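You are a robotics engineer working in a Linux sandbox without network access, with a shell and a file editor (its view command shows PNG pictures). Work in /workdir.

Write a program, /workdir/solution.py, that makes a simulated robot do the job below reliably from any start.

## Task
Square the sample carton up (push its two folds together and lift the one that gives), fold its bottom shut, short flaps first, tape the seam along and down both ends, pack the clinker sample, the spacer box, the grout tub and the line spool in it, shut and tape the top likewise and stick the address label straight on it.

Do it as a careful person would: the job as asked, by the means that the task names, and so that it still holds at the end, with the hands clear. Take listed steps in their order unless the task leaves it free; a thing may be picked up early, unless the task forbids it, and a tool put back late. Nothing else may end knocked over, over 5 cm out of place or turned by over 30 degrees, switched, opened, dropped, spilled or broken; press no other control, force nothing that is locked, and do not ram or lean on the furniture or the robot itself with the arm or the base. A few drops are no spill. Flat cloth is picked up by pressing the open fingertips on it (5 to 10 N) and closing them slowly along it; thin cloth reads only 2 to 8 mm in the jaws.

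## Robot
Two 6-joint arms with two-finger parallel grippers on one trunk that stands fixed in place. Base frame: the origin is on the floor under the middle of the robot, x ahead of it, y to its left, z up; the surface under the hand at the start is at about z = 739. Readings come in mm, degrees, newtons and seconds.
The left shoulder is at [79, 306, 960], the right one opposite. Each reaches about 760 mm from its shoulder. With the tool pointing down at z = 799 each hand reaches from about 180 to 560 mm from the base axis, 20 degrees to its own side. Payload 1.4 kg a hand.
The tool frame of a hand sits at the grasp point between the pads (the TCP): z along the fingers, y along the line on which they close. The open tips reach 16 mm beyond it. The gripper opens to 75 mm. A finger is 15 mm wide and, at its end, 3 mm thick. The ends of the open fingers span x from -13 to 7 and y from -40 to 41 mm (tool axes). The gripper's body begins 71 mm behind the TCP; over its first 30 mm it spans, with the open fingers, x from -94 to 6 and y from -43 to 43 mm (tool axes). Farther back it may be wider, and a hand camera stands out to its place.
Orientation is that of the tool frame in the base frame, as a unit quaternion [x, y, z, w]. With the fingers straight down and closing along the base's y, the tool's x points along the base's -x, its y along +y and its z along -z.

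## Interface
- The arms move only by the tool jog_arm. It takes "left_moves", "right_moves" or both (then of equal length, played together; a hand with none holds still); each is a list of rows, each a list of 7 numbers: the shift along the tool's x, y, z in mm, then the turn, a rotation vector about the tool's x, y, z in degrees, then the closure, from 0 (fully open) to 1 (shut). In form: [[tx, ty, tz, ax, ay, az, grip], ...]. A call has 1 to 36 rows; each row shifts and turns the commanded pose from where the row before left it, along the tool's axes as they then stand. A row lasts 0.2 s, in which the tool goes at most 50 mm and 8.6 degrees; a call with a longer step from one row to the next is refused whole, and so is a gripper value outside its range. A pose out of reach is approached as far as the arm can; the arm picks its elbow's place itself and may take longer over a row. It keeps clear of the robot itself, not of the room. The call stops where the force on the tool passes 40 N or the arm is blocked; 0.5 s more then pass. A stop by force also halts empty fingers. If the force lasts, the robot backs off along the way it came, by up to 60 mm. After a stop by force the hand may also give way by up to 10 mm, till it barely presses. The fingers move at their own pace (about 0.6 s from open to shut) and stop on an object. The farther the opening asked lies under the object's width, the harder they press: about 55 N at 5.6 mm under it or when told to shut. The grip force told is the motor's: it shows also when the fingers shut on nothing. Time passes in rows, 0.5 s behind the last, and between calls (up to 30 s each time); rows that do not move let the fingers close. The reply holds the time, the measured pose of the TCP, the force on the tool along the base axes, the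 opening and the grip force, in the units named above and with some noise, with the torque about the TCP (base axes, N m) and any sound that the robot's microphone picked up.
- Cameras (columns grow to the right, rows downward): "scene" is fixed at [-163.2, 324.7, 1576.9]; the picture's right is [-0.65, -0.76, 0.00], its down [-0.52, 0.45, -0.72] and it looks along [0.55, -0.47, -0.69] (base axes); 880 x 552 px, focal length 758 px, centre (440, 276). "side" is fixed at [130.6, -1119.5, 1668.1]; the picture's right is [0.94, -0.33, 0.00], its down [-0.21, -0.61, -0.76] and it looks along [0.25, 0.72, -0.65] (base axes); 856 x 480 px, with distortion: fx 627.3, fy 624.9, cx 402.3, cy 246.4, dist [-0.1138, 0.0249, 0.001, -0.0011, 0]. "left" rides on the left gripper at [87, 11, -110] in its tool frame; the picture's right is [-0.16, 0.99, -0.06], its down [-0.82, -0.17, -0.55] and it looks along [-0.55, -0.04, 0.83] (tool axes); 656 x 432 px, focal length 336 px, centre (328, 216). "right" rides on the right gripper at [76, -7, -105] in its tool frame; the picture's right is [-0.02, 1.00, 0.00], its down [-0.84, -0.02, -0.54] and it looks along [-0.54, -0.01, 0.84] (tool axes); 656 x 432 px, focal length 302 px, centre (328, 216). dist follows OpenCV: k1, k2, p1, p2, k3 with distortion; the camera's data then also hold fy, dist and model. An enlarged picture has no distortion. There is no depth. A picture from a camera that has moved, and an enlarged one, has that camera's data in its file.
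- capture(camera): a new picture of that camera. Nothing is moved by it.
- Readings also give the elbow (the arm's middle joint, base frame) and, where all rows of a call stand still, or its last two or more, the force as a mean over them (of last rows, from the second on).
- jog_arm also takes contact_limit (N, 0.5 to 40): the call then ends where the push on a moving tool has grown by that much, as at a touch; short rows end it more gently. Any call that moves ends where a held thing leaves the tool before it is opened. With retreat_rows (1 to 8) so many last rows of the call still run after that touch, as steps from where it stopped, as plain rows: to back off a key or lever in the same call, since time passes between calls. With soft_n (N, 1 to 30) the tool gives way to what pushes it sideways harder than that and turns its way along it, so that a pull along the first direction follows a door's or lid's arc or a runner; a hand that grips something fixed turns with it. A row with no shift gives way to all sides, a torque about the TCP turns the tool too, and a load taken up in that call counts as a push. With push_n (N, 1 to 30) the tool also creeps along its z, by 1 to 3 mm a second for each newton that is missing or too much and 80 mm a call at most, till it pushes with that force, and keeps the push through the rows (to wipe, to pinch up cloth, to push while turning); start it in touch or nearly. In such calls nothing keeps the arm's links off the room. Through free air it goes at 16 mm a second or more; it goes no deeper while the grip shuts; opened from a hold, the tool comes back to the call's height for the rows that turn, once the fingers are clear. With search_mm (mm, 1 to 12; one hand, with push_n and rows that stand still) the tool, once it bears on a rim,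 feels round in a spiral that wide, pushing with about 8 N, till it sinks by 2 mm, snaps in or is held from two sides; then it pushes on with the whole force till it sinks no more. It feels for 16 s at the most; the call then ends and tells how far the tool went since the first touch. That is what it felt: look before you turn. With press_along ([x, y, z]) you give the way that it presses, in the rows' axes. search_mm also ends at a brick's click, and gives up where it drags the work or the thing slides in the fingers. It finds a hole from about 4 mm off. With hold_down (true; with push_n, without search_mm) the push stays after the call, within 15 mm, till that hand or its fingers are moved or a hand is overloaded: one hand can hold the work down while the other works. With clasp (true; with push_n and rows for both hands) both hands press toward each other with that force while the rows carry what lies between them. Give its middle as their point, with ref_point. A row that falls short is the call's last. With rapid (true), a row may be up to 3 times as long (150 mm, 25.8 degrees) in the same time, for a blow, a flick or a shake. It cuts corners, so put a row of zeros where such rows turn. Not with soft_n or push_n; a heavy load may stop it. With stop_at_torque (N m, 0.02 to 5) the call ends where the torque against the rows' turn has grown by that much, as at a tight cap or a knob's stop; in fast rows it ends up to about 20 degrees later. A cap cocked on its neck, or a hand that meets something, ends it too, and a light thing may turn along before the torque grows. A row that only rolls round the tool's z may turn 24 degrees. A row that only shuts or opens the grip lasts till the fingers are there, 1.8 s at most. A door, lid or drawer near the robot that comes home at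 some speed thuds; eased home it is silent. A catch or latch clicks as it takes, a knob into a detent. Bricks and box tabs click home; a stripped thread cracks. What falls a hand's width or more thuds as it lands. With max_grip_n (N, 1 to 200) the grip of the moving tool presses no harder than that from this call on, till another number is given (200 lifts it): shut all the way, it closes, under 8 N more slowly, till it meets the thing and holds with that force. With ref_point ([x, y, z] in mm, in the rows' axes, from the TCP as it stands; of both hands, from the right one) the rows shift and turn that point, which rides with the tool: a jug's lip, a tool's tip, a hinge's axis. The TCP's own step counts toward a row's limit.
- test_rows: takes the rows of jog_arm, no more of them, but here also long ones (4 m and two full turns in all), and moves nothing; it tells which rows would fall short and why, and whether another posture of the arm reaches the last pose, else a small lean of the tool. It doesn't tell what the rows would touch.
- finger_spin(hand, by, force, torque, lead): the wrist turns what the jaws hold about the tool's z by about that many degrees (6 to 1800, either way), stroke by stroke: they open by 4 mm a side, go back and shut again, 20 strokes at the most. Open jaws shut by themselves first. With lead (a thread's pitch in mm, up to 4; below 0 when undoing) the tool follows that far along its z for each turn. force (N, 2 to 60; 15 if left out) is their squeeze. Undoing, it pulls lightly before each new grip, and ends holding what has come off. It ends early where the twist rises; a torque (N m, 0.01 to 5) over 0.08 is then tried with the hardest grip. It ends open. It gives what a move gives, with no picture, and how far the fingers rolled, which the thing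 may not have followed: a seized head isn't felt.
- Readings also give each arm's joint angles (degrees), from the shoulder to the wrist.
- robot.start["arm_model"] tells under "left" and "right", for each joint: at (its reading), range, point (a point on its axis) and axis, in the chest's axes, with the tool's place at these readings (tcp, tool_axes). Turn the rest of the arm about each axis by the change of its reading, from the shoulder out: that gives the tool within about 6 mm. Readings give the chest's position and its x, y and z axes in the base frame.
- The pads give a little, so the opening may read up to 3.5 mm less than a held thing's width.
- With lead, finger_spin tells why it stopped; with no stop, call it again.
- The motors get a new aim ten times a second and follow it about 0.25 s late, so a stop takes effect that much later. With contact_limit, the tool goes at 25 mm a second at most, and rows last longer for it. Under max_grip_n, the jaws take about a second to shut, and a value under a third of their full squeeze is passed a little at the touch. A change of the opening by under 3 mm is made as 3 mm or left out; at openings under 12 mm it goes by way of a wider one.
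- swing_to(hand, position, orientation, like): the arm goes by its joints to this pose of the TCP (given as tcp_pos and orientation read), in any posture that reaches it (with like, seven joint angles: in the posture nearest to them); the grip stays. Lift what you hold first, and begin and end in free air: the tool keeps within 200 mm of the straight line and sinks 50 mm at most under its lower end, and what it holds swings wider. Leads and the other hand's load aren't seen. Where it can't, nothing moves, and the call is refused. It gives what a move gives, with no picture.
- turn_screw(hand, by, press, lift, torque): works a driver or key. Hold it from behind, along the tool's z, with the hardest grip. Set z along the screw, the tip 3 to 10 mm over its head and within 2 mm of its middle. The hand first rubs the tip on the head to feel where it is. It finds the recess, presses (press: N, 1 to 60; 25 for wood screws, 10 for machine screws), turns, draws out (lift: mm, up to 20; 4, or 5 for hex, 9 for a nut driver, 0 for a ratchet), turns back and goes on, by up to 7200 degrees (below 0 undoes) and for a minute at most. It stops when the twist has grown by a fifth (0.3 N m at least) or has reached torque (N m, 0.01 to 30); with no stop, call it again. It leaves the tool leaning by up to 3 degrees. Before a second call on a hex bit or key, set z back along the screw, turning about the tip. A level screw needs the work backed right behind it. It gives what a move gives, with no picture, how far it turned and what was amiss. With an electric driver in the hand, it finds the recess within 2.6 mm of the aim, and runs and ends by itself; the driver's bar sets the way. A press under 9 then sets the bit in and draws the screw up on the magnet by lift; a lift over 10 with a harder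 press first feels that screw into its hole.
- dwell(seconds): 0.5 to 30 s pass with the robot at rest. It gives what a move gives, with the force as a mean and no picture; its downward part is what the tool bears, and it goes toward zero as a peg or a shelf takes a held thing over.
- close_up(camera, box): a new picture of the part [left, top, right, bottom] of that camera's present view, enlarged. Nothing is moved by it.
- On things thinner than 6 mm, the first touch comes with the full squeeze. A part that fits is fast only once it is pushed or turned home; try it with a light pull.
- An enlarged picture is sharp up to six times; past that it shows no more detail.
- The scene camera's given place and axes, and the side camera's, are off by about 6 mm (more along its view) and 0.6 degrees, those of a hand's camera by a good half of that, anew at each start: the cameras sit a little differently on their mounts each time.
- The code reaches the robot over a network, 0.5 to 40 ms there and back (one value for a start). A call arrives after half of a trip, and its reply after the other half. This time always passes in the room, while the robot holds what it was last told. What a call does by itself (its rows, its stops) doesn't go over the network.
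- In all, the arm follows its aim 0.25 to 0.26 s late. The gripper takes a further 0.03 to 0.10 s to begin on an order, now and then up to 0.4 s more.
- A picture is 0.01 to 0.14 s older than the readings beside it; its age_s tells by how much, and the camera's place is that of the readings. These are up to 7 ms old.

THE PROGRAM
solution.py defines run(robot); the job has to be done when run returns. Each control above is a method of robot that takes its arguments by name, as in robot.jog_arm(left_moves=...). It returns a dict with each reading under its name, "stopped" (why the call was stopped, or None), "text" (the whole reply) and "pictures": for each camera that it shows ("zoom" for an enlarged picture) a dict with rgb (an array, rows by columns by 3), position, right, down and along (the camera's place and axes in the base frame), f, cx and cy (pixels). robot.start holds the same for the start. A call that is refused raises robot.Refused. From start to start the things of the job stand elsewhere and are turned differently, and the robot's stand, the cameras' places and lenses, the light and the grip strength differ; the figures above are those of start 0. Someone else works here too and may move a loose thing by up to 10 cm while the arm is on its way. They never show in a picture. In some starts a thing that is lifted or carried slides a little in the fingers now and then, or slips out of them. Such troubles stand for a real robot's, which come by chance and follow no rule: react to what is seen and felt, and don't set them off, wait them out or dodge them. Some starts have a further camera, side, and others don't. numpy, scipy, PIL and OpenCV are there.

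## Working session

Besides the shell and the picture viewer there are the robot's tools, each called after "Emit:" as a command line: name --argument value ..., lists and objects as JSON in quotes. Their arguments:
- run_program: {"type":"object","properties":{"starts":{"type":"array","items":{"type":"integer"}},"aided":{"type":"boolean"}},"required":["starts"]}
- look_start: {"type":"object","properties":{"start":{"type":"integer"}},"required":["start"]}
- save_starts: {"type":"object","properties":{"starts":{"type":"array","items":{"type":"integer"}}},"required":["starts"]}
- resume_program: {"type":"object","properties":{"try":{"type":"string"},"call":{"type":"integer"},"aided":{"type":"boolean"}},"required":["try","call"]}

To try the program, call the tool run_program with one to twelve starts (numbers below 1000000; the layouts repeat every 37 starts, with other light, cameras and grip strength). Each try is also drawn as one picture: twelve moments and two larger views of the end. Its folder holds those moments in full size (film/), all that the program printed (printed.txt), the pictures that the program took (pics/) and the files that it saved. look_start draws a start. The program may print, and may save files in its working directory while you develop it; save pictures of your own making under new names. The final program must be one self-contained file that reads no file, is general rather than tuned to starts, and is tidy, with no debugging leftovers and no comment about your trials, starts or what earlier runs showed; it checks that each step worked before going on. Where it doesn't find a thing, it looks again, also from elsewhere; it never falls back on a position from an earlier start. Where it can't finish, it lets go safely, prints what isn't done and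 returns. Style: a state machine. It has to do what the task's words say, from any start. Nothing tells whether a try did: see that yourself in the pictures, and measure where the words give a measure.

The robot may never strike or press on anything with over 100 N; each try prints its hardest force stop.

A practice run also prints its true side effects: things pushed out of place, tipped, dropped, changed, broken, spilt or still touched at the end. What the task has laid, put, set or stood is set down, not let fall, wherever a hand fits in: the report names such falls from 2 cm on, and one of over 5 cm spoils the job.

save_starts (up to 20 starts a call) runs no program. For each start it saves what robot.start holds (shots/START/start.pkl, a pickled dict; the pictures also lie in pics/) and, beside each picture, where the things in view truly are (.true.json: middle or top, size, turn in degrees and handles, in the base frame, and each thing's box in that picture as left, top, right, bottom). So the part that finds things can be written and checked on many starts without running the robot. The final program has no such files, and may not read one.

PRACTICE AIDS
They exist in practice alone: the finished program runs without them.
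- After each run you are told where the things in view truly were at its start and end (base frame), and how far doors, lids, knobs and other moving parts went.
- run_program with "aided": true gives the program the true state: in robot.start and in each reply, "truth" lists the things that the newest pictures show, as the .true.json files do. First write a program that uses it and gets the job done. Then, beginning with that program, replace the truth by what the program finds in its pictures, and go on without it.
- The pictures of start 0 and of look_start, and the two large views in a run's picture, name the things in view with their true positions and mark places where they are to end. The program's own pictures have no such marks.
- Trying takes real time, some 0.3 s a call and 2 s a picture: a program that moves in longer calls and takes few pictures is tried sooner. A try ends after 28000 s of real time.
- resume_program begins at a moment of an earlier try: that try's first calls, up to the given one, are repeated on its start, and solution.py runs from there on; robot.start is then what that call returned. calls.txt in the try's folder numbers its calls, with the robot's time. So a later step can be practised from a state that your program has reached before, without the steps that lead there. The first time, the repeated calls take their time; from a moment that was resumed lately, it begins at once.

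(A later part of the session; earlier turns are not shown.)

View /workdir/tmp/m.jpg

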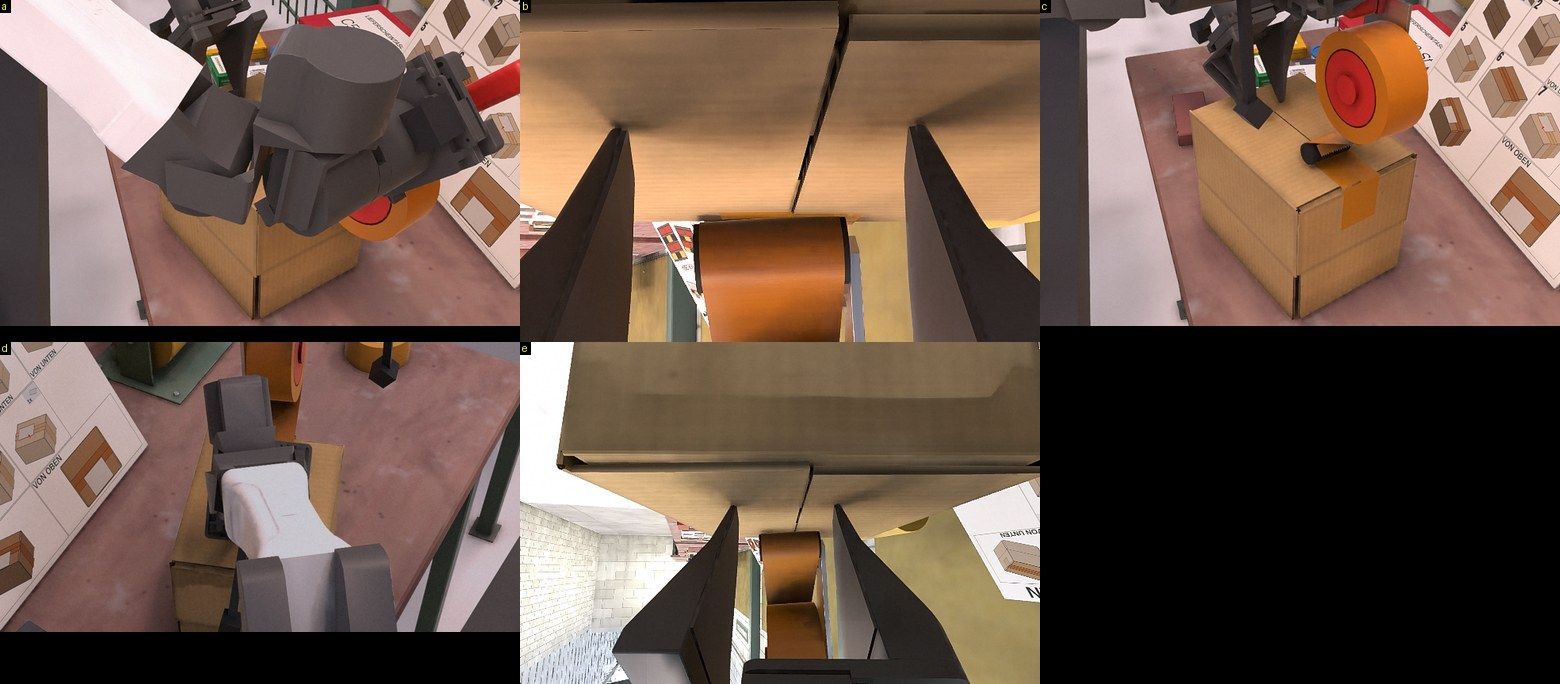

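```bash
cd /workdir && ls . src exp tools runs | head -150
```

```text
.:
__pycache__
exp
pics
runs
shots
solution.py
src
start0
tmp
tools

exp:
common.py
e1.py
e10.py
e11.py
e12.py
e13.py
e14.py
e15.py
e16.py
e17.py
e18.py
e2.py
e3.py
e4.py
e5.py
e6.py
e7.py
e8.py
e9.py
fl.py
gun.py
sq.py
tipm.py

runs:
003_start1
004_start35
005_start35
006_start8
007_start35
008_start35
009_start35
010_start12
011_start4
012_start4
013_start4
014_start4
015_start4
016_start4
017_start4
018_start4
019_start4
020_start4
021_start4
022_start4
023_start4
024_start4
025_start4
026_start4
027_start4
028_start4
029_start4
030_start4
031_start4
032_start4
033_start4
034_start4
035_start4
036_start4
037_start4
038_start4
039_start4
040_start4
041_start4
042_start4

src:
a_base.py
b_arm.py
c_rig.py

tools:
body.py
cam.py
dry.py
fitk.py
last.sh
mk.sh
mont.py
r2.py
r3.py
reach.py
res.py
tops.py
truth.py
```

```bash
cd /workdir && cat src/a_base.py src/b_arm.py src/c_rig.py
```

```text
import math

import cv2
import numpy as np
from scipy import ndimage, optimize
from scipy.spatial.transform import Rotation

X, Y, Z = np.eye(3)
SIDES = ("left", "right")


class Trouble(Exception):
    """A step did not work out."""


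# ---------------------------------------------------------------- geometry

def vec(*values):
    return np.array(values, float)


def norm(v):
    return float(np.linalg.norm(v))


def unit(v):
    v = np.asarray(v, float)
    return v / np.linalg.norm(v, axis=-1, keepdims=True)


def wrap(angle, period=360.0):
    return (angle + period / 2) % period - period / 2


def sin(angle):
    return math.sin(math.radians(angle))


def cos(angle):
    return math.cos(math.radians(angle))


def atan2(y, x):
    return math.degrees(math.atan2(y, x))


def heading(v):
    return atan2(v[1], v[0])


def rot(turn):
    """Rotation matrix of a rotation vector in degrees."""
    return cv2.Rodrigues(np.radians(np.asarray(turn, float)))[0]


def turn_of(matrix):
    """Rotation vector in degrees of a rotation matrix or pose."""
    return Rotation.from_matrix(matrix[:3, :3]).as_rotvec(degrees=True)


def pose(position=(0, 0, 0), axes=None):
    out = np.eye(4)
    out[:3, 3] = position
    if axes is not None:
        out[:3, :3] = axes[:3, :3]
    return out


def inverse(frame):
    return pose(-frame[:3, :3].T @ frame[:3, 3], frame[:3, :3].T)


def apply(frame, points):
    return np.asarray(points, float) @ frame[:3, :3].T + frame[:3, 3]


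def shifted(frame, by):
    """The pose moved along the axes that it is given in."""
    return pose(frame[:3, 3] + by, frame)


def about(point, turn):
    """The motion that turns by a rotation vector about a point."""
    point, matrix = np.asarray(point, float), rot(turn)
    return pose(point - matrix @ point, matrix)


def axes_zx(z, x):
    """Axes with the given z and with x as near to the given one as can be."""
    z = unit(z)
    y = unit(np.cross(z, x))
    return np.column_stack([np.cross(y, z), y, z])


def blend(a, b, share):
    turn = turn_of(a[:3, :3].T @ b[:3, :3])
    return pose(a[:3, 3] + share * (b[:3, 3] - a[:3, 3]), a[:3, :3] @ rot(share * turn))


def gap(a, b):
    """Distance and angle between two poses."""
    return norm(a[:3, 3] - b[:3, 3]), norm(turn_of(a[:3, :3].T @ b[:3, :3]))


def pointing(yaw, pitch=0.0, roll=0.0):
    """Tool axes: fingers down, then raised by pitch toward the heading yaw, rolled about themselves."""
    return rot(yaw * Z) @ rot(-pitch * Y) @ np.diag([-1.0, 1.0, -1.0]) @ rot(roll * Z)


# ---------------------------------------------------------------- arm model

class Chain:
    """Kinematics of one arm: a turntable, three parallel pitch joints, a wrist yaw and a roll."""

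    USED = [0, 1, 3, 4, 5, 6]
    STIFFNESS = vec(80, 80, 80, 10, 10, 10)

    def __init__(self, model, chest):
        self.at = np.array(model["at"])[self.USED]
        self.range = np.array(model["range"])[self.USED]
        self.point = np.array(model["point"])[self.USED] + chest
        self.axis = unit(np.array(model["axis"])[self.USED])
        self.tool = pose(np.array(model["tcp"]) + chest,
                         Rotation.from_matrix(np.array(model["tool_axes"]).T).as_matrix())
        upright = vec(0, 0, 90, 90, 90, 0)
        links = self.links(upright)
        self.tool = links[-1] @ self.tool
        self.point = np.array([apply(link, p) for link, p in zip(links, self.point)])
        self.axis = np.array([link[:3, :3] @ a for link, a in zip(links, self.axis)])
        self.at = upright
        self.foot = self.point[0]
        wrist = vec(self.point[5][0], self.foot[1], self.point[4][2])
        self.wrist_in_tool = apply(inverse(self.tool), wrist)
        self.wrist_drop = self.point[3][2] - wrist[2]
        upper, fore = self.point[2] - self.point[1], self.point[3] - self.point[2]
        self.upper, self.fore = norm(upper), norm(fore)
        self.fore_lean = atan2(fore[0], fore[2])
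        self.sense = np.sign([self.axis[0][2], self.axis[4][0], self.axis[5][2]])

    def links(self, joints):
        out, total = [], np.eye(4)
        for point, axis, change in zip(self.point, self.axis, joints - self.at):
            total = total @ about(point, axis * change)
            out.append(total)
        return out

    def forward(self, joints):
        return self.links(joints)[-1] @ self.tool

    def jacobian(self, joints, point):
        """Columns: speed of a point (mm/rad) and spin of the tool for each joint."""
        links = self.links(joints)
        axes = np.array([link[:3, :3] @ a for link, a in zip(links, self.axis)])
        places = np.array([apply(link, p) for link, p in zip(links, self.point)])
        return np.vstack([np.cross(axes, point - places).T, axes.T])

    def pressing(self, tool, *pushes):
        """The pose to command so that the soft arm stands at the tool pose and exerts forces (point, force, ...)."""
        joints = self.solve(tool)[0]
        torques = sum(self.jacobian(joints, point)[:3].T @ force for point, force in zip(pushes[::2], pushes[1::2]))
        return self.forward(joints + np.degrees(torques / 1000 / self.STIFFNESS))

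    def solve(self, tool):
        """Joint angles for a tool pose, and the degrees left to the nearest limit (below 0: out of reach)."""
        wrist = apply(tool, self.wrist_in_tool)
        yaw = heading(wrist - self.foot)
        c, s = cos(yaw), sin(yaw)
        m = np.array([[c, s, 0], [-s, c, 0], [0, 0, 1]]) @ tool[:3, :3] @ self.tool[:3, :3].T
        side = math.degrees(math.asin(max(-1.0, min(1.0, -m[1, 2]))))
        pitch, roll = atan2(m[0, 2], m[2, 2]), atan2(m[1, 0], m[1, 1])
        out = math.hypot(*(wrist - self.foot)[:2]) - (self.point[1][0] - self.foot[0]) + self.wrist_drop * sin(pitch)
        up = wrist[2] - self.point[1][2] + self.wrist_drop * cos(pitch)
        span = math.hypot(out, up)
        beyond = max(0.0, span - self.upper - self.fore)
        bend = (span ** 2 - self.upper ** 2 - self.fore ** 2) / (2 * self.upper * self.fore)
        bend = math.degrees(math.acos(max(-1.0, min(1.0, bend))))
        shoulder = atan2(out, up) - atan2(self.fore * sin(bend), self.upper + self.fore * cos(bend))
        elbow = bend - self.fore_lean
        joints = self.at + vec(yaw * self.sense[0], shoulder, elbow, pitch - shoulder - elbow,
                               side * self.sense[1], roll * self.sense[2])
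        spare = min((joints - self.range[:, 0]).min(), (self.range[:, 1] - joints).min(), bend - 12 - beyond)
        return joints, float(spare)

    def balls(self, tool, width):
        """The hand, the wrist and the forearm as balls (x, y, z, radius)."""
        hand = [(85, 0, -115, 17), (45, 0, -115, 6), (10, 0, -115, 6)]
        hand += [(-44, 0, z, 31) for z in (-115, -145, -175)]
        hand += [(x, y, -78, 14) for x in (-80, -44, -8) for y in (-36, 0, 36)]
        for way in (-1, 1):
            for back in (0, 0.25, 0.5, 0.75, 1):
                radius = 2 + 10 * back
                hand += [(x, way * (width / 2 + radius), 14 - 68 * back, radius)
                         for x in np.linspace(-11 - 71 * back, 7 - radius, 2 + int(2 * back))]
        hand = np.array(hand)
        hand[:, :3] = apply(tool, hand[:, :3])
        links = self.links(self.solve(tool)[0])
        elbow, knuckle = apply(links[2], self.point[2]), apply(links[3], self.point[3])
        wrist = apply(tool, self.wrist_in_tool)
        motor = wrist + links[3][:3, 0] * 60
        limb = [(*p, 33) for p in (motor, (motor + knuckle) / 2, *np.linspace(knuckle, elbow, 7))]
        return np.vstack([hand, limb])


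def trunk_clearance(balls):
    """Least distance of balls from the robot's beam and the arms' feet."""
    x, y, z, radius = balls.T
    beam = np.hypot(np.maximum(x - 140, 0), np.maximum(z - 840, 0))
    foot = np.sqrt((x - 62) ** 2 + (np.abs(y) - 300) ** 2 + np.maximum(z - 960, 0) ** 2) - 55
    return float((np.minimum(beam, foot) - radius).min())


def ball_clearance(a, b):
    return float((np.linalg.norm(a[:, None, :3] - b[:, :3], axis=2) - a[:, None, 3] - b[:, 3]).min())


# ---------------------------------------------------------------- motion

class Hand:
    def __init__(self, side, chain):
        self.side, self.chain = side, chain
        self.grip = 0.0
        self.aim = None

    def take(self, reply):
        s = self.side
        self.read = pose(reply[s + "_tcp_pos"], Rotation.from_quat(reply[s + "_orientation"]).as_matrix())
        self.joints = np.array(reply[s + "_joint angles"])[Chain.USED]
        self.force = np.array(reply.get(s + "_mean force", reply[s + "_wrist_force"]))
        self.torque = np.array(reply[s + "_wrist_torque"])
        self.width = reply[s + "_gripper_width"]


class Rig:
    def __init__(self, robot):
        self.robot = robot
        start = robot.start
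        model = start["arm_model"]
        self.left, self.right = (Hand(s, Chain(model[s], vec(0, 0, 960))) for s in SIDES)
        self.hands = {"left": self.left, "right": self.right}
        self.take(start)
        for hand in self.hands.values():
            hand.aim = hand.read.copy()
            hand.grip = 0.0 if hand.width > 70 else 1.0

    def take(self, reply):
        self.reply = reply
        if "left_tcp_pos" in reply:
            for hand in self.hands.values():
                hand.take(reply)
        return reply

    def go(self, left=None, right=None, step=35.0, turn=7.0, lg=None, rg=None, hold=0, **options):
        paths = {s: (p if isinstance(p, list) else [p]) for s, p in zip(SIDES, (left, right)) if p is not None}
        for s, g in zip(SIDES, (lg, rg)):
            if g is not None:
                self.hands[s].grip = g
                paths.setdefault(s, [self.hands[s].aim] * max([1] + [len(p) for p in paths.values()]))
        dense = {s: [self.hands[s].aim] for s in paths}
        for k in range(len(next(iter(paths.values())))):
            gaps = [gap(dense[s][-1], paths[s][k]) for s in paths]
            n = max(1, *(math.ceil(max(d / step, a / turn)) for d, a in gaps))
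            for s in paths:
                a = dense[s][-1]
                dense[s] += [blend(a, paths[s][k], (i + 1) / n) for i in range(n)]
        for s in paths:
            dense[s] += [dense[s][-1]] * hold
            for tool in dense[s][1:]:
                joints, spare = self.hands[s].chain.solve(tool)
                if spare < 0:
                    raise Trouble(f"the {s} hand cannot reach {tool[:3, 3].round()} {joints.round()} {spare:.1f}")
        total = len(next(iter(dense.values()))) - 1
        for first in range(0, total, 36):
            rows = {}
            for s, d in dense.items():
                part = d[first:first + 37]
                steps = [inverse(a) @ b for a, b in zip(part, part[1:])]
                rows[s + "_moves"] = [[*map(float, m[:3, 3]), *map(float, turn_of(m)), float(self.hands[s].grip)] for m in steps]
                self.hands[s].aim = part[-1]
            if not OFFLINE:
                verdict = self.robot.test_rows(**rows)["text"]
                if "fall short" in verdict:
                    raise Trouble(verdict)
            else:
                for i in range(first + 1, first + len(part)):
                    B = [h.chain.balls(dense[s][i] if s in dense else h.aim, 75 * (1 - h.grip)) for s, h in self.hands.items()]
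                    c = trunk_clearance(B[0]), trunk_clearance(B[1]), ball_clearance(*B), min((b[:, 2] - b[:, 3]).min() for b in B)
                    if min(c[:2]) < 30 or c[2] < 10:
                        print("TIGHT", self.robot._n + CALL0 + 1, i, I(c)); break
            reply = self.take(self.robot.jog_arm(**rows, **options))
            if reply["stopped"]:
                print("STOPPED", reply["stopped"])
                for s in paths:
                    self.hands[s].aim = self.hands[s].read.copy()
                break
        return reply
```

```bash
cd /workdir && cat exp/common.py exp/tipm.py exp/gun.py exp/fl.py exp/e17.py exp/e18.py; cat tools/mk.sh tools/last.sh
```

```text
np.set_printoptions(precision=1, suppress=True, linewidth=200)
from PIL import Image
import pickle, builtins
_log=[None]
def print(*a):
    if __name__=='solution' and not _log[0] and OFFLINE: return builtins.print(*a)
    if _log[0] is None: _log[0]=open('log.txt','w')
    builtins.print(*a,file=_log[0],flush=True)
import os
OFFLINE=os.path.exists('tools/mk.sh')
def I(v): return '('+' '.join(str(int(round(x))) for x in v)+')'
def show(rig, tag='', sides=SIDES, q=False):
    o=[f'#{rig.robot._n+CALL0-1}', tag]
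    for s in sides:
        h=rig.hands[{'l':'left','r':'right'}[s[0]]]
        o+=[s[0].upper()+I(h.read[:3,3])+' e'+I(h.read[:3,3]-h.aim[:3,3])+' a'+I(turn_of(h.read[:3,:3]@h.aim[:3,:3].T))+' F'+I(h.force)+f' w{h.width:.0f}'+(' q'+I(h.joints) if q else '')]
    print(*o)
    known=('left_','right_','chest','clock','stopped','text','truth','pictures','left joints allow','right joints allow')
    for k,v in rig.reply.items():
        if not k.startswith(known) and k!='arm_model' and 'left_tcp_pos' in rig.reply: print('   >>',k,v)
def truth(rig):
    return {t['name']:t for t in rig.reply.get('truth',[])}
def oracle(T):
    """box frame (z to bottom flaps, y to left wall, x to back wall), wall angle, flap angles"""
    P={k[14:]:v for k,v in T.items() if k.startswith('sample carton ')}
    th=[P[k]['now'] if k!='back wall' else 180-P[k]['now'] for k in P if k.endswith('wall')]
    th=th[0] if th else LAST.get('th',90); LAST['th']=th
    d=vec(sin(th),-cos(th),0); n=vec(cos(th),sin(th),0)
    W={'front':(-82*X,X,Y),'back':(82*X,-X,Y),'left':(110*Y+2*n,-n,d),'right':(-110*Y-2*n,n,d)}
    W['front']=(-80*d-2*X,X,Y); W['back']=(80*d+2*X,-X,Y)
    m,w=[],[]
    if 'sample carton' in T: m+=[W['front'][0]]; w+=[T['sample carton']['centre']]
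    for k,v in P.items():
        k=k.split()
        if k[0]=='inside': continue
        c,inw,_=W[k[0]]
        if k[1]=='wall': m+=[c,c+60*Z]; w+=[v['centre'],np.array(v['centre'])+60*np.array(v['axis'])]
        else:
            e=Z if k[1]=='bottom' else -Z; pv=c+e*(46.5 if k[0] in SIDES else 50.5); f=v['now']
            m+=[pv,pv+40*(e*cos(f)+inw*sin(f)),pv+60*np.cross(e,inw)]; w+=[v['pivot'],v['centre'],np.array(v['pivot'])+60*np.array(v['axis'])]
    if len(m)<3: return None,th,{}
    m,w=np.array(m),np.array(w,float); A=Rotation.align_vectors(w-w.mean(0),m-m.mean(0))[0].as_matrix()
    return pose(w.mean(0)-A@m.mean(0),A),th,{k[:-5]:v['now'] for k,v in P.items() if k.endswith('flap')}
LAST={}
def cstate(rig,tag=''):
    B,th,F=oracle(truth(rig)); g=lambda n: str(int(round(F[n]))) if n in F else '?'
    if B is None: return print('   C unseen')
    print('   C',tag,I(B[:3,3]),'yaw',round(heading(B[:3,1])-90),'tilt',round(atan2(B[2,0],B[2,2])),round(atan2(B[2,1],1)),'W',round(th),'bot',*[g(w+' bottom') for w in ('left','right','front','back')],'top',*[g(w+' top') for w in ('left','right','front','back')])
    return B
def snap(rig,cam,name=None,box=None):
    r=rig.robot.close_up(camera=cam,box=box) if box else rig.robot.capture(camera=cam)
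    rig.take(r)
    p=r['pictures']['zoom' if box else cam]
    if name: Image.fromarray(p['rgb']).save(name+'.png')
    return p

def tipat(p,R,tip=vec(0,0,16)): return pose(np.array(p)-R@tip,R)

_take=Rig.take
def _logtake(self,reply):
    _take(self,reply)
    if 'left_tcp_pos' in reply and self.left.aim is not None and not reply['stopped'] and not OFFLINE:
        with open('joints.txt','a') as f:
            for i,h in enumerate(self.hands.values()): builtins.print(self.robot._n+CALL0-1,i,*np.round(np.r_[h.chain.solve(h.aim)[0],h.joints,h.force,h.torque],2),file=f)
    return reply
Rig.take=_logtake
def zoom(rig,cam,P,name,half=120):
    c=CAMS.get(cam) or CAMS.setdefault(cam,snap(rig,cam)); d=np.array(P)-c['position']; z=d@c['along']
    u=c['cx']+c['f']*(d@c['right'])/z; w=c['cy']+c['f']*(d@c['down'])/z; r=c['f']*half/z; H,W=c['rgb'].shape[:2]
    return snap(rig,cam,name,[int(max(0,u-r*1.6)),int(max(0,w-r)),int(min(W,u+r*1.6)),int(min(H,w+r))])
CAMS={}
def guarded(f):
    def run(robot):
        robot.start.setdefault('arm_model',MODEL)
        try: f(robot)
        except Exception as e:
            if OFFLINE: raise
            import traceback; print(''.join(traceback.format_exc().splitlines(True)[-9:]))
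    return run
MODEL={'left': {'at': [-16.59, 6.79, 0.0, 104.53, 69.06, 90.82, -16.64], 'range': [[-148.0, 173.0], [-88.0, 118.0], [0.0, 0.0], [2.0, 175.0], [-88.0, 88.0], [2.0, 178.0], [-118.0, 118.0]], 'point': [[60.0, 300.0, -40.9], [79.2, 305.7, 0.0], [79.2, 305.7, 0.0], [109.1, 314.6, 262.1], [348.7, 386.0, 228.9], [386.1, 397.2, 154.7], [347.9, 386.3, 119.7]], 'axis': [[0.0, 0.0, -1.0], [-0.2856, 0.9584, 0.0], [0.0, 0.0, 0.0], [-0.2856, 0.9584, 0.0], [-0.2856, 0.9584, 0.0], [0.9583, 0.2856, -0.0068], [0.0106, -0.0119, 0.9999]], 'slides': [False, False, False, False, False, False, False], 'tcp': [302.5, 387.9, -10.9], 'tool_axes': [[-0.9999, 0.0007, 0.0106], [0.0009, 0.9999, 0.0119], [-0.0106, 0.0119, -0.9999]]}, 'right': {'at': [7.01, 1.57, 0.0, 108.83, 69.57, 89.65, 7.08], 'range': [[-148.0, 173.0], [-88.0, 118.0], [0.0, 0.0], [2.0, 175.0], [-88.0, 88.0], [2.0, 178.0], [-118.0, 118.0]], 'point': [[60.0, -300.0, -40.9], [79.8, -297.5, 0.0], [79.8, -297.5, 0.0], [87.0, -296.7, 263.9], [335.7, -266.1, 234.8], [374.9, -261.3, 160.8], [335.7, -265.9, 125.5]], 'axis': [[0.0, 0.0, 1.0], [-0.122, 0.9925, 0.0], [0.0, 0.0, 0.0], [-0.122, 0.9925, 0.0], [-0.122, 0.9925, 0.0], [-0.9925, -0.122, -0.0007], [-0.0001, 0.0061, -1.0]], 'slides': [False, False, False, False, False, False, False], 'tcp': [291.7, -265.0, -5.5], 'tool_axes': [[-1.0, 0.0012, 0.0001], [0.0012, 1.0, 0.0061], [-0.0001, 0.0061, -1.0]]}}
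def jpath(H,T,n=8,frm=None):
    a=H.chain.solve(H.aim if frm is None else frm)[0]; b=H.chain.solve(T)[0]
    return [H.chain.forward(a+(b-a)*(i+1)/n) for i in range(n-1)]+[T]
RESUME=None; CALL0=0
_init=Rig.__init__
def _rinit(self,robot):
    _init(self,robot)
    if RESUME:
        for h,q in zip(self.hands.values(),RESUME): h.aim=h.chain.forward(np.array(q))
Rig.__init__=_rinit
CT=vec(-3,0,16)
def box(c,yaw,tilt): return pose(c,rot(yaw*Z)@rot(-tilt*Y))
def cl(H,B,at,q,out=0,f=0,s=0):
    k=1 if H.side=='left' else -1; W=B@pose((0,110*k,0),rot(s*Z)); p=apply(W,vec(at[0],(4+out)*k,at[1]))
    return H.chain.pressing(tipat(p,W[:3,:3]@rot(-q*Y)@pointing(-90*k,48,-90*k),CT),p,-f*k*B[:3,1])
def clgo(rig,S,**k): return rig.go(left=[cl(rig.left,*s) for s in S],right=[cl(rig.right,*s) for s in S],**k)
def raised(H,T,z):
    q=H.chain.solve(T)[0]
    for i in range(40):
        p=H.chain.forward(q)[:3,3]
        if p[2]>z-1: break
        q[1:3]+=np.degrees(np.linalg.lstsq(np.vstack([H.chain.jacobian(q,p)[:3,1:3],30*np.eye(2)]),[0,0,min(10,z-p[2]),0,0],rcond=None)[0]); q[2]=max(q[2],27)
    return H.chain.forward(q)
def via(H,T,z=960):
    a=raised(H,H.aim,z); b=raised(H,T,z); return [a]+jpath(H,b,6,a)+[T]
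def gunframe(rig):
    g=truth(rig)['red tape gun']; A=rot(g['yaw']*Z)
    return pose(np.array(g['handles'][0])+A@vec(235,-34,0),A)
GRIP=pose((-190,34,-3),np.diag([1.,-1,-1]))
def gstate(rig,tag=''):
    g=truth(rig).get('red tape gun'); R=rig.right
    if g: print('   G',tag,'c',I(apply(inverse(R.read),g['centre'])),'h',I(apply(inverse(R.read),g['handles'][0])),g['yaw'],g['tilt'],g['foot_top_z'],{k:v for k,v in g.items() if k not in('name','centre','handles','yaw','tilt','foot_top_z','size','box')})
def gp(H,p,yaw=0,lean=0,f=vec(0,0,0)):
    A=pointing(yaw,88,-lean)@GRIP[:3,:3].T; T=pose(p,A)@GRIP
    return H.chain.pressing(T,apply(T,vec(70,-25,0)),4.5*Z,np.array(p,float),f)
def roller(H): return (H.read@inverse(GRIP))[:3,3]
def flapframe(B,k,a): return B@pose((0,112*k,46.5),rot(a*k*X))
def longframe(B,k,a): return B@pose((82*k,0,50.5),rot(-a*k*Y))
def frep(rig,B,t,end='bottom',S='lr'):
    B2,th,F=oracle(truth(rig)); g=lambda n:F.get(n+' '+end,np.nan)
    if B2 is None: B2=B
    print(rig.robot._n+CALL0-1,t,'W',round(th),'flaps',*[round(g(n),0) for n in ('left','right','front','back')],*[f'{H.side[0]}F{I(H.force@B[:3,:3])} w{H.width:.0f}' for H in rig.hands.values() if H.side[0] in S],'d',I((B2[:3,3]-B[:3,3])@B[:3,:3]),I(turn_of(B[:3,:3].T@B2[:3,:3])))
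    known=('left_','right_','chest','clock','stopped','text','truth','pictures','left joints allow','right joints allow')
    for k,v in rig.reply.items():
        if not k.startswith(known) and k!='arm_model' and 'clock' in rig.reply and 'taken' not in str(v) and 'times;' not in str(v): print('   >>',k,v)
def fork(L,B,y,z,f=0,P=48,x=0):
    p=apply(B,(x,y,54.5+z)); return L.chain.pressing(tipat(p,B[:3,:3]@pointing(-90,P,0),vec(7,0,16)),p,-f*Z)
def iron(R,B,z,f=0,x=-8,y=0):
    p=apply(B,(x,y,50.5+z)); return R.chain.pressing(tipat(p,B[:3,:3]@rot(-max(14,3+max(0,z)*.16-y*.17)*Y)@pointing(90,33,180),vec(-53,0,-22)),p,-f*Z)
def rfork(R,B,x,z,f=0,y=-72,p=-5):
    P=apply(B,(x,y,54.5+z)); return R.chain.pressing(tipat(P,B[:3,:3]@rot(-max(0,z-20)*.3*Y)@pointing(90,p,180),CT),P,-f*Z)
def run(robot):
    rig=Rig(robot); R=rig.right; L=rig.left
    snap(rig,'side'); B=cstate(rig)
    if OFFLINE: B=box((434,-174,866),27,0)
    rep=lambda t: frep(rig,B,t)
    for k in (1,-1):
        def tp(a,y=76,r=53,f=0,P=72):
            F=longframe(B,k,a); p=apply(F,(0,y,r)); return L.chain.pressing(tipat(p,F[:3,:3]@pointing(-90,P,0),CT),p,-f*Z)
        if k<0:
            rig.go(left=via(L,tp(0,135),1000),lg=0); rig.go(left=tp(0),step=15,hold=2)
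            rig.go(lg=1,hold=2); rep('pinch')
            rig.go(left=[tp(a,f=4) for a in (0,15,30,45,60,76)],step=8,turn=5,hold=2); rep(76)
            rig.go(right=rfork(R,B,22,32,5),step=8,hold=1); rep('lifted')
            rig.go(right=rfork(R,B,0,32,5),rg=.4,step=12,hold=1); rep('opened')
            rig.go(right=rfork(R,B,0,16,11),step=8,hold=1); rep('both')
        else: rig.go(right=[rfork(R,B,22,45),rfork(R,B,22,16,5)],step=15,hold=1); rep('tip')
        rig.go(left=tp(76),lg=.86,hold=1); rig.go(left=tp(76,140),step=12); rep('free')
        rig.go(right=rfork(R,B,22*(k>0),0,12 if k>0 else 20),step=8,hold=2); rep('flat')
    zoom(rig,'side',B[:3,3]+60*Z,'a',160)
    if not OFFLINE and oracle(truth(rig))[2].get('front bottom',90)<75: raise Trouble('open')
    rig.go(left=[fork(L,B,140,40,P=65),fork(L,B,60,30,P=45)],lg=.35); snap(rig,'left','a1'); snap(rig,'side')
    for f in (3,11,19): rig.go(left=fork(L,B,60,0,f,45),step=10,hold=1)
    rig.go(right=[rfork(R,B,0,0),rfork(R,B,0,30,y=-70)],step=15); rep('left'); zoom(rig,'side',B[:3,3]+60*Z,'b',160); snap(rig,'left','c')
    rig.go(right=via(R,pose((400,-520,950),pointing(-30,30,0)),1000),rg=.2)
    G=pose(vec(460,-566,764)+rot(43*Z)@vec(235,-34,0),rot(43*Z)); T=G@GRIP
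    rig.go(right=[shifted(T,100*Z)],rg=0.2); rig.go(right=T,step=15,hold=2)
    rig.go(rg=1,hold=3); rig.go(right=shifted(T,100*Z),step=12,hold=3)
    H=gp(R,apply(B,(0,-200,40)),27,-20)
    rig.go(right=jpath(R,H),step=20,turn=5,hold=3); show(rig,'hang','r',True); snap(rig,'right'); gstate(rig); snap(rig,'left','d'); snap(rig,'side','s1'); rep('end')
def run(robot):
    rig=Rig(robot); R=rig.right; L=rig.left; L.grip=.35
    B=box((425,-180.5,866),22,0); snap(rig,'side')
    def g(y,z,lean,fy=0,fz=0): return gp(R,apply(B,(0,y,z)),22,lean,B[:3,:3]@vec(0,fy,fz))
    def rep(t): frep(rig,B,t+I(apply(inverse(B),roller(R))))
    rig.go(right=g(-150,0,-30),hold=2); rep('near')
    rig.go(right=g(-126,0,-30),step=8,hold=2); rep('touch')
    rig.go(right=g(-126,0,-30,6),step=8,hold=5); rep('press')
    for z in (25,52): rig.go(right=g(-126,z,-30,6),step=6,hold=2); rep('up')
    zoom(rig,'scene',B[:3,3],'a',200); snap(rig,'side')
    rig.go(right=[g(-114-12*cos(a),54.5+12*sin(a),-30+a*.4,6*cos(a),-6*sin(a)) for a in (20,45,70,90)],step=6,turn=4,hold=2); rep('edge'); snap(rig,'left','b',[230,150,450,300]); snap(rig,'side')
    for y in (-90,-60): rig.go(right=g(y,66.5,6,0,-6),step=6,hold=2); rep('top')
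    zoom(rig,'scene',B[:3,3],'c',200); zoom(rig,'side',B[:3,3]+60*Z,'d',160); snap(rig,'left','e')
#!/bin/bash
# usage: [RES=try:call] mk.sh exp/foo.py : builds solution.py from src/*.py + exp/common.py + the experiment
cd /workdir; (cat src/[a-y]_*.py exp/common.py "$@"; [ -n "$RES" ] && python3 tools/res.py $RES; echo "run=guarded(run)") > solution.py; python3 -m py_compile solution.py && echo built
#!/bin/bash
cd /workdir; d=$(ls -d runs/* | tail -1); cat $d/log.txt; f=$(ls $d/*.png | grep -v film); rm -f tmp/m.jpg; [ -n "$f" ] && python3 tools/mont.py ${1:-4} ${2:-420} $f
```

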